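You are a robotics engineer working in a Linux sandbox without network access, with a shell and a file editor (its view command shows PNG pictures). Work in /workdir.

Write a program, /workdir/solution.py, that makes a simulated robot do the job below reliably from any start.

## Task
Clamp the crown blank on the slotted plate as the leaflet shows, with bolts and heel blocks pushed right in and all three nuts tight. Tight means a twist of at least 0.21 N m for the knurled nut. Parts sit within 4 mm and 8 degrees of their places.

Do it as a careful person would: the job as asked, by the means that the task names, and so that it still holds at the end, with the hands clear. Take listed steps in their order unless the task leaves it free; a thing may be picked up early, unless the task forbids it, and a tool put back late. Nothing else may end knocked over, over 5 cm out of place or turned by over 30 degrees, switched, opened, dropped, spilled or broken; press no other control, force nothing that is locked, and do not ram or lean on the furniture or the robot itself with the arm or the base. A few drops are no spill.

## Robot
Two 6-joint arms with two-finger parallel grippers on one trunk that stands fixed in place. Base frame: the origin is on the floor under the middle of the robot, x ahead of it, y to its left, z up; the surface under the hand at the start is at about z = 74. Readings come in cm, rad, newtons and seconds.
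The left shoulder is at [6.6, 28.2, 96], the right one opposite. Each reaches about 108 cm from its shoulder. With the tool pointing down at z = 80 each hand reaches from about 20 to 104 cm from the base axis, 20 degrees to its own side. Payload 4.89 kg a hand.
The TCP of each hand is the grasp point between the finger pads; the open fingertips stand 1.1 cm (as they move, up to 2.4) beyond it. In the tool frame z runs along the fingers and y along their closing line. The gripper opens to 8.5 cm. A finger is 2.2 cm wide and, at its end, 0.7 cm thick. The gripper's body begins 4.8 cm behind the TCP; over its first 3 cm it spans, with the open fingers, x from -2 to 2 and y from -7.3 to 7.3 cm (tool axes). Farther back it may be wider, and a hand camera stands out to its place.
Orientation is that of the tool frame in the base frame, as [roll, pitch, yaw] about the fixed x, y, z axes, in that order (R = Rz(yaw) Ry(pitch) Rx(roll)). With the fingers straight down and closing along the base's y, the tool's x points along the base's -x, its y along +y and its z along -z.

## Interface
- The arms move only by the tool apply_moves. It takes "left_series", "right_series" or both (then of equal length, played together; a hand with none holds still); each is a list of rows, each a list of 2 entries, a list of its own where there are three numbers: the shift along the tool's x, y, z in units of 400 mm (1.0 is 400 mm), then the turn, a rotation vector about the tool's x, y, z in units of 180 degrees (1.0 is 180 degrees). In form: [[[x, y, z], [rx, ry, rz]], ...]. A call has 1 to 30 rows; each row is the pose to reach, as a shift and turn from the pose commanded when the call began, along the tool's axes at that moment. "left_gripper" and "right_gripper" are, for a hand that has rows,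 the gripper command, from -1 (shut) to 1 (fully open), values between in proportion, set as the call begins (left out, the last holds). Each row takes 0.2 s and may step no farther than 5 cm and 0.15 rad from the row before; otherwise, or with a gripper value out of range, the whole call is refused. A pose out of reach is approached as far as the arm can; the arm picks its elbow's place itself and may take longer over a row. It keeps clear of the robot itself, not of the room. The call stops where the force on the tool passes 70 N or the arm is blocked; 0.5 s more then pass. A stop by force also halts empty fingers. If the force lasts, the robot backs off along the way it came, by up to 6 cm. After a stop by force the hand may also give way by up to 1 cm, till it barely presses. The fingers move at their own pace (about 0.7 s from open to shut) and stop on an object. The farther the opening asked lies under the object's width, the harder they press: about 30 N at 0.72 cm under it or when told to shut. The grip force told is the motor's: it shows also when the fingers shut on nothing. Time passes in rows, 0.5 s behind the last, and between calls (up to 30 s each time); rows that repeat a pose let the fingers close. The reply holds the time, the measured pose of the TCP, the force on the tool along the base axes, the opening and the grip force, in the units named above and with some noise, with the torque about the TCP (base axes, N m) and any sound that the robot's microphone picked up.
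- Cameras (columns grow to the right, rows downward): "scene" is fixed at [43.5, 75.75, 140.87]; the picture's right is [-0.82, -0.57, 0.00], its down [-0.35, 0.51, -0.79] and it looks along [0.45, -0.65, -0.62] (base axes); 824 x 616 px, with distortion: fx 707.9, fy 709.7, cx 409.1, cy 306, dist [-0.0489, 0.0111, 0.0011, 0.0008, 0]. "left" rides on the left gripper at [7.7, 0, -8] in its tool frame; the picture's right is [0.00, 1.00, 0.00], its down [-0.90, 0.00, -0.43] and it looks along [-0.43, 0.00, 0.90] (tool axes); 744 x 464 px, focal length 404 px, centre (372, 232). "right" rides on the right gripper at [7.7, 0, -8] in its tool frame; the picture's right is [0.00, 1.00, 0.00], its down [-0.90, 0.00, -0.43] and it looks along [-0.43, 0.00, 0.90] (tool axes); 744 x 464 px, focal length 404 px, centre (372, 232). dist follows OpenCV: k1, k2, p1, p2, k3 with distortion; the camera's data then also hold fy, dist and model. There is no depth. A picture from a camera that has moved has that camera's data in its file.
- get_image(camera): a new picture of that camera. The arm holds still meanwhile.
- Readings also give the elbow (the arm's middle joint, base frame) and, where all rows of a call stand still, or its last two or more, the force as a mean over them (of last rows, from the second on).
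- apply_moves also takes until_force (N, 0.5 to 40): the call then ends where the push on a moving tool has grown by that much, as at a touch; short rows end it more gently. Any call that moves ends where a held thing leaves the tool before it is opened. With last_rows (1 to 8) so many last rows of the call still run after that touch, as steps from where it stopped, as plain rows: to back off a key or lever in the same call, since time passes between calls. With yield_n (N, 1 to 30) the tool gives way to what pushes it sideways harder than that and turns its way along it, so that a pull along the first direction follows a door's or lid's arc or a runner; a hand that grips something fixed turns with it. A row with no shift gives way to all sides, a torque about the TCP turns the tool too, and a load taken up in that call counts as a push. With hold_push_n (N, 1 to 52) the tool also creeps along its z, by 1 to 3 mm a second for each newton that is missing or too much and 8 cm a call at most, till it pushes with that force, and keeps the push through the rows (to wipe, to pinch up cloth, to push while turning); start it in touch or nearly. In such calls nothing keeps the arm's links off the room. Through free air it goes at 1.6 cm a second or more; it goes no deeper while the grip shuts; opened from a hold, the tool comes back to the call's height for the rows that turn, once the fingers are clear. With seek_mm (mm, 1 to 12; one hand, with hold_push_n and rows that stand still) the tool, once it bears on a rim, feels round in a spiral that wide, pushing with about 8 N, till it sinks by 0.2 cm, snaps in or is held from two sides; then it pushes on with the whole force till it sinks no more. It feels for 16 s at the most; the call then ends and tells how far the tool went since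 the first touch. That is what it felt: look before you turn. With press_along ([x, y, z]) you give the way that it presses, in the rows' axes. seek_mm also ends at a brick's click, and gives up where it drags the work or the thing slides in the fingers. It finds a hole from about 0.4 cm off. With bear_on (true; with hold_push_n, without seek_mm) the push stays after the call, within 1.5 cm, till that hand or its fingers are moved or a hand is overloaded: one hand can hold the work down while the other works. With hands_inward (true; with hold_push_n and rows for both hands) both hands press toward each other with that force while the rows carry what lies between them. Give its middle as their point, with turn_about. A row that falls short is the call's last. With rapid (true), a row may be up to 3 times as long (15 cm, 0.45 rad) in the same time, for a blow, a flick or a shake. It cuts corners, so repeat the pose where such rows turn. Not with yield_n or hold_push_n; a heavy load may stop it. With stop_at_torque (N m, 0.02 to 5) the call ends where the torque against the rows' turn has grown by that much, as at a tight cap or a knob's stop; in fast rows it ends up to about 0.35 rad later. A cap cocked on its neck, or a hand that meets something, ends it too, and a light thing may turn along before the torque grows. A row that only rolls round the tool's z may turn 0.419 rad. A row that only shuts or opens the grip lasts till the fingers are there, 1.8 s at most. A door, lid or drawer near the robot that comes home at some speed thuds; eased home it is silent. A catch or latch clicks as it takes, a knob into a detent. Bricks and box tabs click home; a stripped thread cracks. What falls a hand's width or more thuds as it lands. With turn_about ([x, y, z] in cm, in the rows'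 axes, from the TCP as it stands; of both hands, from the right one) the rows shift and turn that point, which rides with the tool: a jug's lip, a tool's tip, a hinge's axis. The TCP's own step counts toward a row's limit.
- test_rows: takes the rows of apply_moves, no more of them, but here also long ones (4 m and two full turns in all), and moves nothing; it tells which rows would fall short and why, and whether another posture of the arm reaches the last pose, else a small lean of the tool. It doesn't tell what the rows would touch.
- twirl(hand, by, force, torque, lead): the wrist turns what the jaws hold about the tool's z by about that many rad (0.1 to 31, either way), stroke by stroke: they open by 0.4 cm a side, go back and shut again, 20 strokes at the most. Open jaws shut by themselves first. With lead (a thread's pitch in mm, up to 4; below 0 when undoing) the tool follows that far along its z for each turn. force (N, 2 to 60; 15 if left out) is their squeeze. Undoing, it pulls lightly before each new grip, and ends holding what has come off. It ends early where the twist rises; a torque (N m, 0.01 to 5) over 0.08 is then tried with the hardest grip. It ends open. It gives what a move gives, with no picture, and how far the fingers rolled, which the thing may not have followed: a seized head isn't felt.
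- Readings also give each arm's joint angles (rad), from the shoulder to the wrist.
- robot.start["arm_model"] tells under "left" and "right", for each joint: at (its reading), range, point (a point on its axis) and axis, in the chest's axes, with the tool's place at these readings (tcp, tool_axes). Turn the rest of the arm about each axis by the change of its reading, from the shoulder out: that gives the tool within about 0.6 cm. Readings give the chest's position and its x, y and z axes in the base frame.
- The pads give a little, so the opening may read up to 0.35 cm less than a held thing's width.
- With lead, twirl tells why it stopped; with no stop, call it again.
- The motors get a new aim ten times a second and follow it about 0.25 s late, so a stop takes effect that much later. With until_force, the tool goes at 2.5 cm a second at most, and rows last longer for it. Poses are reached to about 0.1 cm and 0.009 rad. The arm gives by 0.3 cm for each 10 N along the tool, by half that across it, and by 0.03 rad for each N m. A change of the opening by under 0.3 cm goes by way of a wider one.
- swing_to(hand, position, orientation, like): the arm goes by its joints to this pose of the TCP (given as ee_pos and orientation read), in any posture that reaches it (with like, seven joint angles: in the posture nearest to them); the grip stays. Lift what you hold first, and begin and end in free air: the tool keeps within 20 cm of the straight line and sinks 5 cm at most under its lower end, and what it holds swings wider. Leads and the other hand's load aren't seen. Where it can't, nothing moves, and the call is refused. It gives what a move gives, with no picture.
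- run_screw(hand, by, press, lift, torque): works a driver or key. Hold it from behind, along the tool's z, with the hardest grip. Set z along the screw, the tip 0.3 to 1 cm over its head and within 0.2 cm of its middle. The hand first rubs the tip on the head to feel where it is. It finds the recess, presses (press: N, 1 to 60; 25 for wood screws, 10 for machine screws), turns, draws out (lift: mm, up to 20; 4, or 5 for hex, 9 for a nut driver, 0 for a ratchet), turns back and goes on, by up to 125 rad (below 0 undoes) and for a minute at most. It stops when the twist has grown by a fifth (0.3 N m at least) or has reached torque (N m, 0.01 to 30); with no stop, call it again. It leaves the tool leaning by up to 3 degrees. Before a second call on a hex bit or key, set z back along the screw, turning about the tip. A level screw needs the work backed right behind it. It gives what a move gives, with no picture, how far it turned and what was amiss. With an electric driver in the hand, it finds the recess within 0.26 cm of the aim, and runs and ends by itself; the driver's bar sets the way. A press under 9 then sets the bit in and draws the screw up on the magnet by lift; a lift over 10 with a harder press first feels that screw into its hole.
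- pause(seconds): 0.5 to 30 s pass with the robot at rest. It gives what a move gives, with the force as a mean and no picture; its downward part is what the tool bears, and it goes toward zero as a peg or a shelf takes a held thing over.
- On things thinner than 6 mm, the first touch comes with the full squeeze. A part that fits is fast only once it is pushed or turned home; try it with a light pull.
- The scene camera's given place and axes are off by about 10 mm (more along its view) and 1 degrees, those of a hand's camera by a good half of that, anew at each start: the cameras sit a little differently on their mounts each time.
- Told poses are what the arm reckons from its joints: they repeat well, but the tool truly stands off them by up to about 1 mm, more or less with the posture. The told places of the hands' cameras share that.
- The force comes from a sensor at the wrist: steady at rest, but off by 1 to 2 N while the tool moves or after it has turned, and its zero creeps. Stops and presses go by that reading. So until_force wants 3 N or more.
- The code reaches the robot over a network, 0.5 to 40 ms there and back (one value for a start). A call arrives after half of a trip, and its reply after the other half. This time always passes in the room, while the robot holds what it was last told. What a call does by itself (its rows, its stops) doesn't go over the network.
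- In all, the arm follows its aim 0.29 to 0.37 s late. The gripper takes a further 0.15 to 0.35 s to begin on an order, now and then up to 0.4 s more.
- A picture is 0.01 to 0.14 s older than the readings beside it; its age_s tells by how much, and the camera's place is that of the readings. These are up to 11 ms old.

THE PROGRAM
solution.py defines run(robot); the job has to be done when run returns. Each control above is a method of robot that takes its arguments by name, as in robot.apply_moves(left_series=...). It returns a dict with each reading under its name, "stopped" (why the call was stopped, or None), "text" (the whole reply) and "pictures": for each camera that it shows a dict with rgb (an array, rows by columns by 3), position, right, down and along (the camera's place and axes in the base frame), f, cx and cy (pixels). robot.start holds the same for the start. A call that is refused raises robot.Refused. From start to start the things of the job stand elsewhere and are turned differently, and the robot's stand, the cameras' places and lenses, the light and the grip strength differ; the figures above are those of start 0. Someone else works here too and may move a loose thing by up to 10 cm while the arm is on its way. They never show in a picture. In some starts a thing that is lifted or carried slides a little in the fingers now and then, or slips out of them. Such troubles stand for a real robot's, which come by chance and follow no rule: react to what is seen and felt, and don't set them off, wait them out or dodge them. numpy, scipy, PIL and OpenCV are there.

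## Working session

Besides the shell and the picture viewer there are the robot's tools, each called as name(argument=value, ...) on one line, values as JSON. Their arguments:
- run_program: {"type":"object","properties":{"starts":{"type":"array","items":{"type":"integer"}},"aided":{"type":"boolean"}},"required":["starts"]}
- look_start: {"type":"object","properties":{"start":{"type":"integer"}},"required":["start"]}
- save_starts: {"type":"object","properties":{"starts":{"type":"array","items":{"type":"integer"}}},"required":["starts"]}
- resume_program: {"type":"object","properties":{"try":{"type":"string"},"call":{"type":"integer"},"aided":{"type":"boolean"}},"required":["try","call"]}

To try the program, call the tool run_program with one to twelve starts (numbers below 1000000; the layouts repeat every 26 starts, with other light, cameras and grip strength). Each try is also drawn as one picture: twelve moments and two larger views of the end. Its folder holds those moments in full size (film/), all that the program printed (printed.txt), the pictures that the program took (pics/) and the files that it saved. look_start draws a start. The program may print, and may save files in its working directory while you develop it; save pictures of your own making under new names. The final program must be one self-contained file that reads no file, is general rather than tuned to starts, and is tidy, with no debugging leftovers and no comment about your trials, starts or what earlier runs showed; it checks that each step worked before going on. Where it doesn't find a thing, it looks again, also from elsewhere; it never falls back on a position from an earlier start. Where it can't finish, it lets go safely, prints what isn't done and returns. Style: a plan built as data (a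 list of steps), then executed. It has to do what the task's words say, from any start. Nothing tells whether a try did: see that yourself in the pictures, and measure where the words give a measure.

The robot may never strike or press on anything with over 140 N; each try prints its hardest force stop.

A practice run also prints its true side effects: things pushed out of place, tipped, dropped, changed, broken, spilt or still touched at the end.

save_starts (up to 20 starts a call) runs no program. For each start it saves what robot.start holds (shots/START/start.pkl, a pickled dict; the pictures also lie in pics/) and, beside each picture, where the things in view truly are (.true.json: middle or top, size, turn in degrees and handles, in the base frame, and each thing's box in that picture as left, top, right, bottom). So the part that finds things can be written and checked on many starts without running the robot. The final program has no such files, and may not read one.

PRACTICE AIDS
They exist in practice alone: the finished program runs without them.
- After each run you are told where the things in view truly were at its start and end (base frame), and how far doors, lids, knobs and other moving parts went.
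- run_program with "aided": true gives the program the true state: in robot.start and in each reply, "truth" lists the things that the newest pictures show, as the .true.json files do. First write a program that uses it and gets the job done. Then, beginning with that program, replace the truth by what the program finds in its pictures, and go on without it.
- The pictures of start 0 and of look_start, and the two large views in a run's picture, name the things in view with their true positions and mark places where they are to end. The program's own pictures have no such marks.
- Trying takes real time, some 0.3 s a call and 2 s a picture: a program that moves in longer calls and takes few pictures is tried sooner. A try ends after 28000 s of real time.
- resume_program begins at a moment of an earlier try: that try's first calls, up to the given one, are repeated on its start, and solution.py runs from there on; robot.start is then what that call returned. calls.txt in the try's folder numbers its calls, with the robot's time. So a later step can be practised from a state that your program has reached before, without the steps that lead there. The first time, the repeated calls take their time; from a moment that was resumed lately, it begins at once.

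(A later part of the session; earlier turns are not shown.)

```bash
cd /workdir && cat src/h_*.py src/i_*.py
```

```text
# ------------------------------------------------------------- doing the work

OVERVIEW = ((70, 33, 38, 20), (95, 33, 42, 35), (95, 11, 42, 35), (70, 11, 38, 20))     # x, y, distance, slant
PLATE_VIEWS = ((29, 0, 15, 8.5), (27, -65, 30, 5), (27, 65, 20, 2.5))   # distance, heading, slant, finger gap
IN_PLACE = (0.3, rad(6.5))      # a part counts as seated within this distance and angle
FREE_RUN = 31.5                 # so far a nut turns freely, less a margin
TIGHT = 0.21                    # N m


class Job:
    """The skills, and what has been achieved so far."""

    def __init__(self, robot):
        self.arms = [Arm(robot, "left"), Arm(robot, "right")]
        self.world = World()
        self.planner = Planner(self.world, self.arms)
        self.seated = {}        # (kind, slot): the part
        self.turned = dict.fromkeys(range(3), 0.0)      # slot: how far its nut has been run down
        self.twists = {}        # (slot, twist asked for): the twist that the nut was felt to bear
        self.faults = None      # what the last inspection found
        self.load = None        # the part in the active hand, with its pose in the tool frame
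        self.last_seen = None   # where the latest part went missing

    # ---- getting about

    def use(self, arm):
        for other in self.arms:
            if other is not arm and apart(other.pose, other.rest)[0] > 3:
                self.travel(other, other.rest)
        self.planner.active = arm

    def travel(self, arm, goal, gap=None):
        """Goes up, across and down. An empty hand stays above all loose parts, a load as low as it can."""
        ends = arm.pose, goal

        def corners(levels):
            return [arm.within_reach(raised(T, max(0, level - T[2, 3]))) for T, level in zip(ends, levels)]

        def clear(levels):
            poses = np.array(arm.route(*corners(levels), 1.0))
            balls = [arm_balls(arm, poses, width) for width in (arm.gap, gap or arm.gap)]
            if self.load:
                points = apply(self.load.pose, self.load.kind.shape.points[::4])
                balls += [as_balls(carried(raised(poses, -sag), points)) for sag in (0, self.load.kind.sag - 0.4)]
            return self.world.clearance(np.hstack(balls).reshape(-1, 4), self.world.things) > 1.2

        lowest = self.world.table + 12 * (self.load is None and norm((goal - arm.pose)[:2, 3]) > 3)
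        levels = np.full(2, max(lowest, min(T[2, 3] for T in ends)))
        while not clear(levels) and levels[0] < self.world.table + 33:
            levels += 1.5
        for end, step in enumerate(1.5 * np.eye(2)):
            while self.load and levels[end] > ends[end][2, 3] and clear(levels - step):
                levels -= step
        arm.move(*corners(levels), goal, gap=gap)

    # ---- looking

    def view(self, arm, point, distance, heading, slant, gap=WIDE_OPEN):
        self.use(arm)
        self.travel(arm, arm.viewpoint(point, distance, heading, slant), gap)
        return arm.look()

    def overview(self, arm, shift=0.0):
        return [self.view(arm, (x - shift, (y + shift) * arm.sign, self.world.table), distance - abs(shift), 0, rad(slant))
                for x, y, distance, slant in OVERVIEW]

    def plate_views(self, arm, point, farther):
        return [self.view(arm, point, distance + farther, arm.heading_to(point) + rad(heading) * arm.sign, rad(slant), gap)
                for distance, heading, slant, gap in PLATE_VIEWS]

    def survey(self, attempt):
        """Calibrates both hand cameras on the plate, then maps the table and what is on it."""
        world, pictures, plate = self.world, [], None
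        for arm in self.arms:
            arm.frame, arm.mount = np.eye(4), CAMERA_MOUNT
            wide = self.overview(arm, (0, 4, -4)[attempt % 3])
            centre = spot_plate(wide, (85, 0, world.table), (24, 40)) if plate is None else plate[:3, 3]
            if centre is None:
                self.arms.reverse()
                raise Setback("the plate is not to be seen")
            close = self.plate_views(arm, centre + PLATE_TOP * UP, attempt)
            seen = calibrate(arm, close + wide[2:], centre)
            if seen is None:
                raise Setback("the pictures of the plate do not agree")
            plate = seen if plate is None else plate
            arm.frame = plate @ inverse(seen)
            pictures += wide + close
        world.plate, world.table = Thing(PLATE, plate, fixed=True), plate[2, 3]
        world.things = [world.plate]
        world.map_table(pictures)
        world.find_leaflet(pictures)
        world.take_stock(pictures)

    def surveyed(self):
        return self.world.plate is not None

    def look_for(self, kind, attempt):
        """Seeks missing parts: close to where one was last seen, then all over the table."""
        world, pictures = self.world, []
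        point = np.r_[(world.plate.middle if self.last_seen is None else self.last_seen)[:2], world.table + 1]
        arms = sorted(self.arms, key=lambda arm: norm(arm.base - point) - 15 * (arm is self.planner.active))

        def around():
            return [self.view(arms[0], point, distance, arms[0].heading_to(point) + turn + 0.2 * (attempt % 3 - 1), slant)
                    for distance, turn, slant in ((30, 0, 0.3), (25, -1.0, 0.5), (25, 1.0, 0.5))]

        for views in (around, *(lambda arm=arm: self.overview(arm, (4, -4, 0)[attempt % 3]) for arm in arms)):
            pictures = views() + pictures
            for on_fixtures in (False, True):
                world.take_stock(pictures, on_fixtures)
                world.search_seats(kind, [slot for slot in range(kind.count) if (kind, slot) not in self.seated], pictures)
                if world.lacking(kind) <= 0:
                    return

    def lose(self, part):
        self.world.things, self.last_seen = self.world.besides(part), part.middle

    # ---- picking and placing

    def approach(self, move):
        """Looks at the part from close by and sets the open fingers down at it. Gives the pose aimed at."""
        arm, part, grip, planned = move.arm, move.part, move.grip, move.part.pose
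        self.use(arm)
        self.travel(arm, raised(move.start @ grip.tool, hover_height(part)), min(grip.width + 3, WIDE_OPEN))
        if not self.world.confirm(part, arm.look()):
            self.lose(part)
            raise Setback(f"the {part.kind.name} is no longer where it was")
        if not within(part.kind, planned, part.pose, (0.5, 0.2)):
            raise Setback(f"the {part.kind.name} lies otherwise than planned for")
        target = part.pose @ inverse(planned) @ move.start @ grip.tool
        arm.move(raised(target, hover_height(part) - 1.2), gap=grip.width + SLACK)
        self.lose(part)
        self.planner.tried.append(target)
        if arm.feel(target) > 0.3:
            raise Setback(f"the fingers met something on their way to the {part.kind.name}")
        return target

    def wipe(self, move):
        """Pushes the part along, or draws it along under the fingertips if they rest on it."""
        arm, part, shift = move.arm, move.part, (move.way[-1] - move.way[0])[:3, 3]
        start = self.approach(move)
        if arm_balls(arm, start, 0)[:, 2].min() > part.hull[:, 2].max() - 0.05:
            arm.play([start] * 8 + arm.route(start, shifted(start, shift), 0.2), hold_push_n=5, press_along=list(-start[2, :3]))
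        else:
            arm.feel(shifted(start, shift + 0.6 * unit(shift)), unit(shift), 8)
        arm.move(raised(arm.pose, hover_height(part)), step=1.5)

    def take(self, move):
        arm, kind, grip = move.arm, move.part.kind, move.grip
        target = self.approach(move)
        miss = (inverse(arm.pose) @ target)[:3, 3] * (1, 0, 1)
        arm.set_gap(0)
        if not -0.36 < arm.gap - grip.width < 0.25:
            arm.set_gap(max(arm.gap, grip.width) + SLACK)
            raise Setback(f"the fingers did not close on the {kind.name} as they should")
        self.load = Thing(kind, pose(miss) @ inverse(grip.tool))

    def lift(self, arm):
        """Lifts the load off gently, and leaves it if something holds it."""
        start = arm.pose
        if arm.feel(raised(start, 1.2), UP, force=20) > 0.5:
            arm.move(start)
            self.release(arm, 0)
            raise Setback("the part does not come off freely")

    def in_hand(self, picture):
        """Notes how the load sits in the fingers. Gives how far it has slid, or inf if it is not seen."""
        kind, due = self.load.kind, Thing(self.load.kind, picture.tool @ self.load.pose)
        closing = unit(picture.tool[:3, 1] * (1, 1, 0))
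        axes, spin = np.c_[np.cross(closing, UP), closing, UP], 0.1 * (kind is BOLT and lean_of(due.pose) < 0.3)

        def find(slide, give, tip):
            seen = Thing(kind, fit(kind.shape, raised(due.pose, -slide), [picture], (0.1, 0.02, give, 0, tip, spin),
                                   (8, 5, 3, 2), axes=axes))
            aside = norm((seen.middle - due.middle)[:2])
            return replace(seen, score=picture.likeness(kind, seen.pose)[0] - min(1.5 * aside ** 2, 0.15) + 0.08 * (not tip))

        best = best_find([find(0, 0.03, 0)] + [find(slide, 0.2, 0.1) for slide in np.arange(0, kind.sag, 0.3)])
        if best.score < PLAUSIBLE:
            return np.inf
        self.load.pose = inverse(picture.tool) @ best.pose
        return norm(best.middle - due.middle)

    def release(self, arm, lift):
        """Opens the fingers and draws them off."""
        self.last_seen, self.load = apply(arm.pose, self.load.middle), None
        arm.set_gap(arm.gap + SLACK)
        arm.move(raised(arm.pose, lift), step=1.5)

    def lower(self, arm, target, seat):
        """Lowers the load into its hole or over its pin, feeling round if it lands on the rim."""
        beyond = 0 if seat.drop else 0.3
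        allowed = max(1.0 if seat is ON_TABLE else 0.3, (0.65 if seat.drop else 0.4) * (seat.entry - seat.drop))
        arm.move(raised(target, arm.pose[2, 3] - target[2, 3] - 0.5))
        if arm.feel(raised(target, -beyond)) > allowed + beyond and seat.entry:
            arm.play([arm.pose] * 2, hold_push_n=8, seek_mm=3)
            arm.feel(raised(arm.pose, target[2, 3] - beyond - arm.pose[2, 3]))
        return arm.pose[2, 3] - target[2, 3] < allowed

    def bring(self, move, seat):
        """Carries the load over the start of its way and lowers it there."""
        arm, kind = move.arm, self.load.kind
        for _ in range(3):
            self.travel(arm, raised(move.way[0], seat.entry + kind.sag + 1) @ inverse(self.load.pose))
            picture = arm.look()
            slide = self.in_hand(picture)
            tools = move.way @ inverse(self.load.pose)
            if move.final:
                tools = self.world.plate_drift([picture], [Thing(kind, picture.tool @ self.load.pose)]) @ tools
            room = self.world.clearance(arm_balls(arm, tools, arm.gap).reshape(-1, 4), self.world.things)
            if slide > 1.5 or (slide > 0.25 and (room < 0 or np.isinf(arm.strain(tools)).any())):
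                raise Setback(f"the {kind.name} has slid in the fingers")
            if self.lower(arm, tools[0], seat):
                return
        raise Setback(f"the {kind.name} does not go into its place")

    def slide_home(self, arm, way):
        """Pushes the load along its slot till it butts, giving way to the slot's sides."""
        inward = unit((way[-1] - way[0])[:3, 3])
        for force in (10, 14, 18):
            left = (way[-1] - arm.pose @ self.load.pose)[:3, 3] @ inward
            if arm.feel(shifted(arm.pose, (left + 0.5) * inward), inward, force, yield_n=3) < 0.68:
                return

    def leave(self, move, seat):
        """Takes the load to the end of its way, lets go and looks whether it stays there."""
        arm, kind = move.arm, self.load.kind
        if move.captive:
            aligned = move.way[0] @ inverse(self.load.pose)
            arm.play(arm.route(arm.pose, raised(aligned, (arm.pose - aligned)[2, 3]), 0.1), until_force=8)
        if seat.run:
            self.slide_home(arm, move.way)
        if seat.turn:
            arm.turn(seat.turn, (arm.pose @ self.load.pose)[:3, 3])
        part = Thing(kind, raised(move.way[-1], -seat.drop))
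        self.release(arm, hover_height(part))
        arm.set_gap(min(arm.gap + 2, WIDE_OPEN))
        picture = arm.look()
        if not self.world.confirm(part, picture):
            raise Setback(f"the {kind.name} is not where it was put")
        self.world.things.append(part)
        if move.final:
            part.pose = inverse(self.world.plate_drift([picture])) @ part.pose

    def carry(self, move):
        seat = SEATS[move.part.kind] if move.final else ON_TABLE
        self.take(move)
        if not move.captive:
            self.lift(move.arm)
            self.bring(move, seat)
        self.leave(move, seat)
        self.planner.tried.clear()

    def set_down(self, arm):
        """Puts the load on a free spot of the table, as it is held."""
        part = Thing(self.load.kind, arm.pose @ self.load.pose)
        grip, bottom = Grip(None, arm.gap), arm_balls(arm, arm.pose, arm.gap)[:, 2].min()
        spots = self.planner.free_spots(part, lambda spots: 0.05 * norm(spots - part.middle), 12)
        ends = np.array([shifted(arm.pose, spot - (*part.middle[:2], bottom - 0.15)) for spot in spots])
        costs = self.planner.crowding(arm, ends, grip, self.world.things) + arm.strain(raised(ends, 8))
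        end = ends[np.argmin(costs + 0.2 * np.arange(len(ends)))]
        self.travel(arm, raised(end, 2 * part.kind.shape.radius + 1))
        arm.feel(end)
        self.release(arm, 2 * part.kind.shape.radius + 1)

    def let_go(self, attempt):
        """Leaves the working hand empty and clear; a load that can't be carried off is put down where it is."""
        arm = self.planner.active or self.arms[0]
        arm.play([arm.pose] * 3)
        if self.load and arm.gap > 0.3 and not attempt:
            self.set_down(arm)
        elif self.load:
            if arm.gap > 0.3:
                arm.feel(raised(arm.pose, self.world.table + 2.6 - arm.pose[2, 3]))
            self.release(arm, 0)
        elif arm.squeeze > 1.5:
            arm.set_gap(arm.gap + SLACK)
        arm.move(raised(arm.pose, max(0, self.world.table + 13 - arm.pose[2, 3])), step=1.5)

    def note_seats(self, kind):
        """Counts the loose parts that are seen in their places as seated."""
        for part, slot in product(self.world.loose(kind), range(kind.count)):
            seat = SEATS[kind].pose(self.world.plate.pose, slot)
            if (kind, slot) not in self.seated and within(kind, part.pose, seat, IN_PLACE):
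                self.seated[kind, slot], part.fixed = part, True

    def seat(self, kind, slot, attempt):
        """Makes one move toward a part of this kind in this place."""
        if self.world.lacking(kind) > 0:
            self.look_for(kind, attempt)
            self.note_seats(kind)
        if not self.is_seated(kind, slot):
            if not self.world.loose(kind):
                raise Setback(f"no {kind.name} is to be found")
            move = self.planner.next_move(kind, slot)
            (self.wipe if move.wiped else self.carry)(move)
            self.note_seats(kind)

    def is_seated(self, kind, slot):
        return (kind, slot) in self.seated

    # ---- turning the nuts

    def strokes(self, slot, longest, count):
        """Sets the open fingers round the nut anew for each stroke. Yields the arm, the nut's middle and the angle."""
        nut = self.seated[NUT, slot]
        nut.pose = SEATS[NUT].pose(self.world.plate.pose, slot) @ pose((-0.06, 0, 0))
        arm, first, angle = self.planner.stroke(nut, longest)
        self.use(arm)
        self.travel(arm, raised(first, 4), NUT.pinches[0].width + SLACK)
        drift = self.world.plate_drift([arm.look()])
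        first, middle = drift @ first, apply(drift, nut.middle)
        if arm.feel(first) > 0.3:
            raise Setback("the fingers met something on their way to the nut")
        for _ in range(count):
            yield arm, middle, angle
            arm.turn(wrap(yaw_of(arm.pose) - yaw_of(first) + angle / 2) - angle / 2, middle)
            arm.move(first)
        raise Setback("the nut keeps on turning")

    def run_down(self, slot, attempt):
        """Spins the nut most of the way down, with a grip so light that it would slip on a stop."""
        for arm, middle, angle in self.strokes(slot, 4.6, 70):
            angle = min(angle, FREE_RUN + 0.1 - self.turned[slot])
            arm.play([arm.pose] * 6, NUT.pinches[0].width - 0.4)
            arm.turn(angle, middle)
            arm.set_gap(NUT.pinches[0].width + SLACK)
            self.turned[slot] += angle
            if self.is_down(slot):
                return

    def is_down(self, slot):
        return self.turned[slot] >= FREE_RUN

    def tighten(self, slot, twist, attempt):
        """Turns the nut slowly till it bears the twist, or as much of it as the fingers can pass on.

        Strokes that go on without a stop mean that the pads slip; the aim then falls till it tells what the nut bears.
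        The sensor's drift over each stroke is taken off.
        """
        extra, misses = 0, 0
        for arm, middle, angle in self.strokes(slot, 1.35 - 2.7 * twist, 12):
            aim, before = min(twist, max(twist - 0.035 * (misses - 3), TIGHT + 0.01)), arm.torque[2]
            arm.set_gap(0)
            stopped = arm.turn(angle, middle, angle / 10, stop_at_torque=float(aim + extra))
            arm.set_gap(NUT.pinches[0].width + SLACK)
            if "torque" in (stopped or ""):
                felt = self.twists[slot, twist] = aim + extra - (arm.torque[2] - before)
                if felt > aim - 0.03 and self.is_tight(slot, twist):
                    return
                extra = min(extra + (aim - felt) / 2, 0.1)
            else:
                extra, misses = extra / 2, misses + 1

    def is_tight(self, slot, twist):
        return self.twists.get((slot, twist), 0) > min(twist - 0.03, TIGHT)

    # ---- finishing

    def inspect(self, attempt):
        """Looks the clamp over from three sides."""
        world, arm = self.world, self.planner.active
        pictures = self.plate_views(arm, world.plate.middle + 3 * UP, attempt - 3)
        plate, self.faults = world.plate_drift(pictures) @ world.plate.pose, []
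        for slot in range(3):
            self.seated[NUT, slot].pose = replace(SEATS[NUT], height=NUT_HOME).pose(plate, slot)
        for (kind, slot), part in self.seated.items():
            if kind in (BLANK, HEEL, STRAP, NUT):
                due = part.pose if kind is NUT else SEATS[kind].pose(plate, slot)
                seen = world.weigh(kind, due, pictures, least=0.3, known=part)
                if not (seen and seen.score > 0.22 and within(kind, due, seen.pose, (0.4, rad(8)))):
                    self.faults.append(kind.name)
        if self.faults:
            raise Setback("out of place: " + ", ".join(self.faults))

    def passed(self):
        return self.faults == []

    def withdraw(self, attempt):
        self.use(None)

    def withdrawn(self):
        return all(apart(arm.pose, arm.rest)[0] < 3 for arm in self.arms)


# ------------------------------------------------------------------- the plan

@dataclass(frozen=True)
class Step:
    text: str
    action: callable            # action(job, *what, attempt)
    check: callable             # check(job, *what) tells whether it is done
    what: tuple = ()
    attempts: int = 12
    needed: bool = True         # the later steps can't be made without it


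NEAR, RIGHT, LEFT = enumerate(("near", "right", "left"))
ROUNDS = [(RIGHT, NEAR, LEFT), (LEFT, NEAR, RIGHT)] * 2
TWISTS = (0.12, 0.22, 0.32)     # N m; the nuts are drawn up in turn, so that the blank stays level
PLAN = [
    Step("find the plate and the parts", Job.survey, Job.surveyed, attempts=4),
    *(Step(f"seat the {kind.name}" + f" of the {name} slot" * (kind.count > 1), Job.seat, Job.is_seated, (kind, slot))
      for kind in SEATS for slot, name in (RIGHT, LEFT, NEAR)[-kind.count:]),
    *(Step(f"run the {name} nut down", Job.run_down, Job.is_down, (slot,), 4) for slot, name in ROUNDS[0]),
    *(Step(f"tighten the {name} nut to {twist} N m", Job.tighten, Job.is_tight, (slot, twist), 2, False)
      for twist, order in zip(TWISTS, ROUNDS[1:]) for slot, name in order),
    Step("look the clamp over", Job.inspect, Job.passed, attempts=2),
    Step("take the hands clear", Job.withdraw, Job.withdrawn, attempts=3),
]


def attempt(robot, text, action, *arguments):
    """Runs an action. Tells whether it ended without a setback."""
    try:
        action(*arguments)
        return True
    except (Setback, robot.Refused) as setback:
        print(f"{text}: {setback}")
        return False


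def undone(job):
    return [step for step in PLAN if not step.check(job, *step.what)]


def run(robot):
    job, made = Job(robot), dict.fromkeys(PLAN, 0)
    while due := [step for step in undone(job) if step.needed or made[step] < step.attempts]:
        step = due[0]
        if made[step] == step.attempts:
            attempt(robot, "take the hands clear", job.withdraw, 0)
            break
        if not attempt(robot, step.text, step.action, job, *step.what, made[step]):
            any(attempt(robot, "let go", job.let_go, k) for k in range(3))
        made[step] += 1
    if left := undone(job):
        print("Not done:", "; ".join(step.text for step in left))
    else:
        print("The crown blank is clamped and all three nuts are tight.")
```

```bash
cd /workdir && cat mk.py && cat dev/wrap.py && cat dev/drop.py && python3 mk.py final && wc solution.py && python3 -c "import solution" && ls runs | tail -30
```

```text
# mk.py [final] [stop=TEXT] [exp=FILE] [resume=TRYDIR:N]
import sys,glob,pickle,base64,zlib,py_compile
o=dict(a.split('=',1) if '=' in a else (a,1) for a in sys.argv[1:])
s=''.join(open(f).read() for f in sorted(glob.glob('src/[a-z]_*.py')))
if 'final' not in o:
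    s+=open('dev/wrap.py').read()
    if 'stop' in o: s+=f"_D.STOP={o['stop']!r}\n"
    if 'exp' in o: s+=open(f"dev/{o['exp']}.py").read()+"\n_D.EXP=exp\n"
    if 'resume' in o:
        d,n=o['resume'].split(':'); L=pickle.load(open(glob.glob(f'runs/{d}')[0]+'/log.pkl','rb')); n=int(n)
        s+=f"_D.RESUME={base64.b64encode(zlib.compress(pickle.dumps((n,L['states'][n][1]))))!r}\n"
open('solution.py','w').write(s); py_compile.compile('solution.py',doraise=True)

# ---- dev wrapper
import pickle as _pk, sys as _sys, traceback as _tb, time as _tm, base64 as _b64, zlib as _zl
np.set_printoptions(suppress=True,precision=2,linewidth=250)
_K={k.name:k for k in MOVABLE+(LEAFLET,PLATE)}
class _D: n=0; t=0; log=[]; states={}; job=None; truth=[]; rep=None; RESUME=None; EXP=None; STOP=None
def _p(*a): print(f'[{_D.n} {_D.t:.0f}]',*[('%.2f'%x if isinstance(x,(float,np.floating)) else x) for x in a],flush=True)
def _state(j):
    w=j.world
    return dict(arms=[(a.side,a.frame,a.mount,a.lag,a.table_tint) for a in j.arms],things=[(t.kind.name,t.pose,t.fixed,t.score) for t in w.things],table=w.table,spots=w.spots,
      seated={(k.name,s):w.things.index(t) for (k,s),t in j.seated.items() if t in w.things},active=j.planner.active and j.planner.active.side,load=j.load and (j.load.kind.name,j.load.pose),last=j.last_seen,twists=dict(j.twists),turned=dict(j.turned))
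def _restore(j,s):
    w=j.world; A={a.side:a for a in j.arms}
    for side,*v in s['arms']: a=A[side]; a.frame,a.mount,a.lag,a.table_tint=v
    w.things=[Thing(_K[n],*v) for n,*v in s['things']]; w.table=s['table']; w.spots=s['spots']; w.plate=next((t for t in w.things if t.kind is PLATE),None)
    j.seated={(_K[n],k):w.things[i] for (n,k),i in s['seated'].items()}; j.planner.active=A.get(s['active']); j.load=s['load'] and Thing(_K[s['load'][0]],s['load'][1]); j.last_seen=s['last']; j.twists.update(s['twists']); j.turned.update(s.get('turned',{}))
def _vs(t):
    c=[u for u in _D.truth or [] if u['name']=={'washer':'clamp washer'}.get(t.kind.name,t.kind.name)]
    if not c: return ''
    u=min(c,key=lambda u:norm(u['centre']-t.middle)); s='err%s'%(t.middle-u['centre'])
    if t.kind.symmetry<3: s+='/%.0f'%np.degrees(wrap(yaw_of(t.pose)-rad(u['yaw']),2*PI/t.kind.symmetry))
    return s+(' tilt%s'%u['tilt'] if u['tilt'] else '')
class _R:
    def __init__(s,r): s.r=r; s.start=r.start; s.Refused=r.Refused
    def __getattr__(s,name):
        def f(**k):
            _D.n+=1
            rep=getattr(s.r,name)(**k); _D.t=rep.get('time_s',_D.t)
            if name=='get_image':
                _D.truth=rep.get('truth'); a=[a for a in _D.job.arms if a.side==k['camera']]
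                sh=dict(rep['pictures'][k['camera']]); del sh['rgb']
                _D.log.append(dict(n=_D.n,side=k['camera'],gap=a[0].gap if a else 0,shot=sh,truth=_D.truth,state=_state(_D.job),by=_sys._getframe(2).f_code.co_name))
            else:
                _D.rep=rep
                if rep['stopped'] and 'asked' not in rep['stopped'] or 'out of reach' in rep['text'] or 'seek_mm' in k or any(x and not x.startswith(('left','right','time_s','chest','stop')) for x in rep['text'].split('\n')):
                    _p('  !',[x for x in k if x[-6:] not in('series','ripper')],'|'.join(x for x in rep['text'].split('\n') if not x.startswith(('left_','right_','time_s','chest')))[:300])
            return rep
        return f
def _hook(cls,name,after=None,before=None):
    f=getattr(cls,name)
    def g(*a,**k):
        b=before(*a,**k) if before else None; r=f(*a,**k)
        if after: after(r,b,*a,**k)
        return r
    setattr(cls,name,g)
def _desc(m):
    a=m.start@m.grip.tool; b=m.way[0]@m.grip.tool; t=lambda T:np.degrees(np.arctan2(-T[2,0],-T[2,2]))
    return '%s%s %s cost %.1f tilt(%d,%d) from %s to %s'%(m.part.kind.name,'' if m.final else '~' if m.wiped else '*',m.arm.side[0].upper(),m.cost,round(t(a)),round(t(b)),m.part.middle.round(1),m.way[-1][:3,3].round(1))
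def _init(r,b,j,*a):
    _D.job=j
    if _D.RESUME: _D.n,s=_pk.loads(_zl.decompress(_b64.b64decode(_D.RESUME))); _restore(j,s)
_hook(Job,'__init__',_init)
_hook(Planner,'next_move',lambda r,b,*a:_p(' plan',_desc(r),'%.0fs'%(_tm.process_time()-b)),lambda *a:_tm.process_time())
_hook(World,'confirm',lambda r,b,w,t,p,*a,**k:_p('  confirm',r,p.likeness(t.kind,t.pose,w.besides(t))[0],'d',t.middle-b,_vs(t)),lambda w,t,*a,**k:t.middle)
def _ih(r,b,j,p):
    t=Thing(j.load.kind,p.tool@j.load.pose); _p('  in_hand',r,p.likeness(t.kind,t.pose)[0],'d',j.load.middle-apply(b,t.kind.shape.middle),'ry',rotvec_of(j.load.pose@inverse(b))[1],_vs(t))
_hook(Job,'in_hand',_ih,lambda j,p:j.load.pose)
_hook(Arm,'feel',lambda r,b,a,T,*x,**k:_p('  feel',r,'e',(a.pose-T)[:3,3],'F',a.force,'hit' if _D.rep['stopped'] else ''))
_hook(World,'take_stock',lambda r,b,w,*a,**k:_p(' stock %.0fs'%(_tm.process_time()-b),{k.name:w.lacking(k) for k in MOVABLE if w.lacking(k)},['%s %s %.2f'%(t.kind.name,t.middle.round(1),t.score) for t in w.loose() if t.score<CERTAIN or lean_of(t.pose)>.1]),lambda *a,**k:_tm.process_time())
def _tn(r,b,a,angle,*x,**k):
    if angle>0: _p('stroke',a.side[0],angle,'done',-wrap(yaw_of(a.pose)-b[0]+angle/2)+angle/2,k.get('stop_at_torque',''),'hit' if r else '','tw',a.torque[2]-b[1],'sq',a.squeeze,'F',a.force,'tilt %.0f'%np.degrees(lean_of(a.pose@TOOL_DOWN)))
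_hook(Arm,'turn',_tn,lambda a,*x,**k:(yaw_of(a.pose),a.torque[2]))
_hook(Job,'tighten',lambda r,b,j,slot,*a:_p('twist',slot,j.twists[slot,a[0]]))
_hook(World,'weigh',lambda r,b,w,k,T,*a,**kw:_p('twist seen',k.name,r and (r.score.round(2),(r.pose-T)[:3,3],np.degrees(offset_between(k,T,r.pose)[1]).round(1))) if _sys._getframe(2).f_code.co_name=='inspect' else 0)
_attempt,_run=attempt,run
class _Stop(Exception): pass
def attempt(robot,text,*a):
    _p('==',text); _D.states[_D.n]=(text,_state(_D.job))
    if _D.STOP and _D.STOP in text: raise _Stop
    return _attempt(robot,text,*a)
def run(robot):
    o=_sys.stdout; _sys.stdout=open('out.txt','w'); R=_R(robot)
    try:
        try: _run(R)
        except _Stop:
            if _D.EXP: _D.EXP(_D.job,R)
    except Exception: _tb.print_exc(file=_sys.stdout); print('crash',file=o)
    _p('end'); _D.states[_D.n]=('end',_state(_D.job))
    _pk.dump(dict(start={k:v for k,v in robot.start.items() if k!='pictures'},log=_D.log,states=_D.states),open('log.pkl','wb')); _sys.stdout.flush()
# dev stress: lets carried parts fall at random
_rng=np.random.default_rng(); _play=Arm.play
def _dplay(a,poses,gap=None,**k):
    f=_sys._getframe; j=_D.job
    if j.load and f(1).f_code.co_name=='move' and f(2).f_code.co_name=='travel' and f(3).f_code.co_name=='bring' and len(poses)>5 and _rng.random()<(.45 if f(3).f_locals["move"].final else .05):
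        n=min(len(poses),7) if _rng.random()<.4 else _rng.integers(4,len(poses)+1)
        _play(a,poses[:n-3]); _play(a,poses[n-3:n],a.gap+.7); _p('DROP',j.load.kind.name,a.pose[:3,3].round(1)); _play(a,[a.pose],0)
        raise Setback('slipped')
    return _play(a,poses,gap,**k)
Arm.play=_dplay
def exp(j,R): j.withdraw(0)
 1791 10712 89225 solution.py
018_start109
018_start112
018_start113
018_start114
018_start115
018_start116
018_start117
018_start118
018_start119
018_start120
018_start122
019_start114
019_start123
019_start124
019_start125
019_start127
019_start128
019_start129
019_start130
019_start131
019_start132
020_start115
021_start133
021_start134
021_start135
021_start136
021_start137
021_start138
021_start139
021_start141
```

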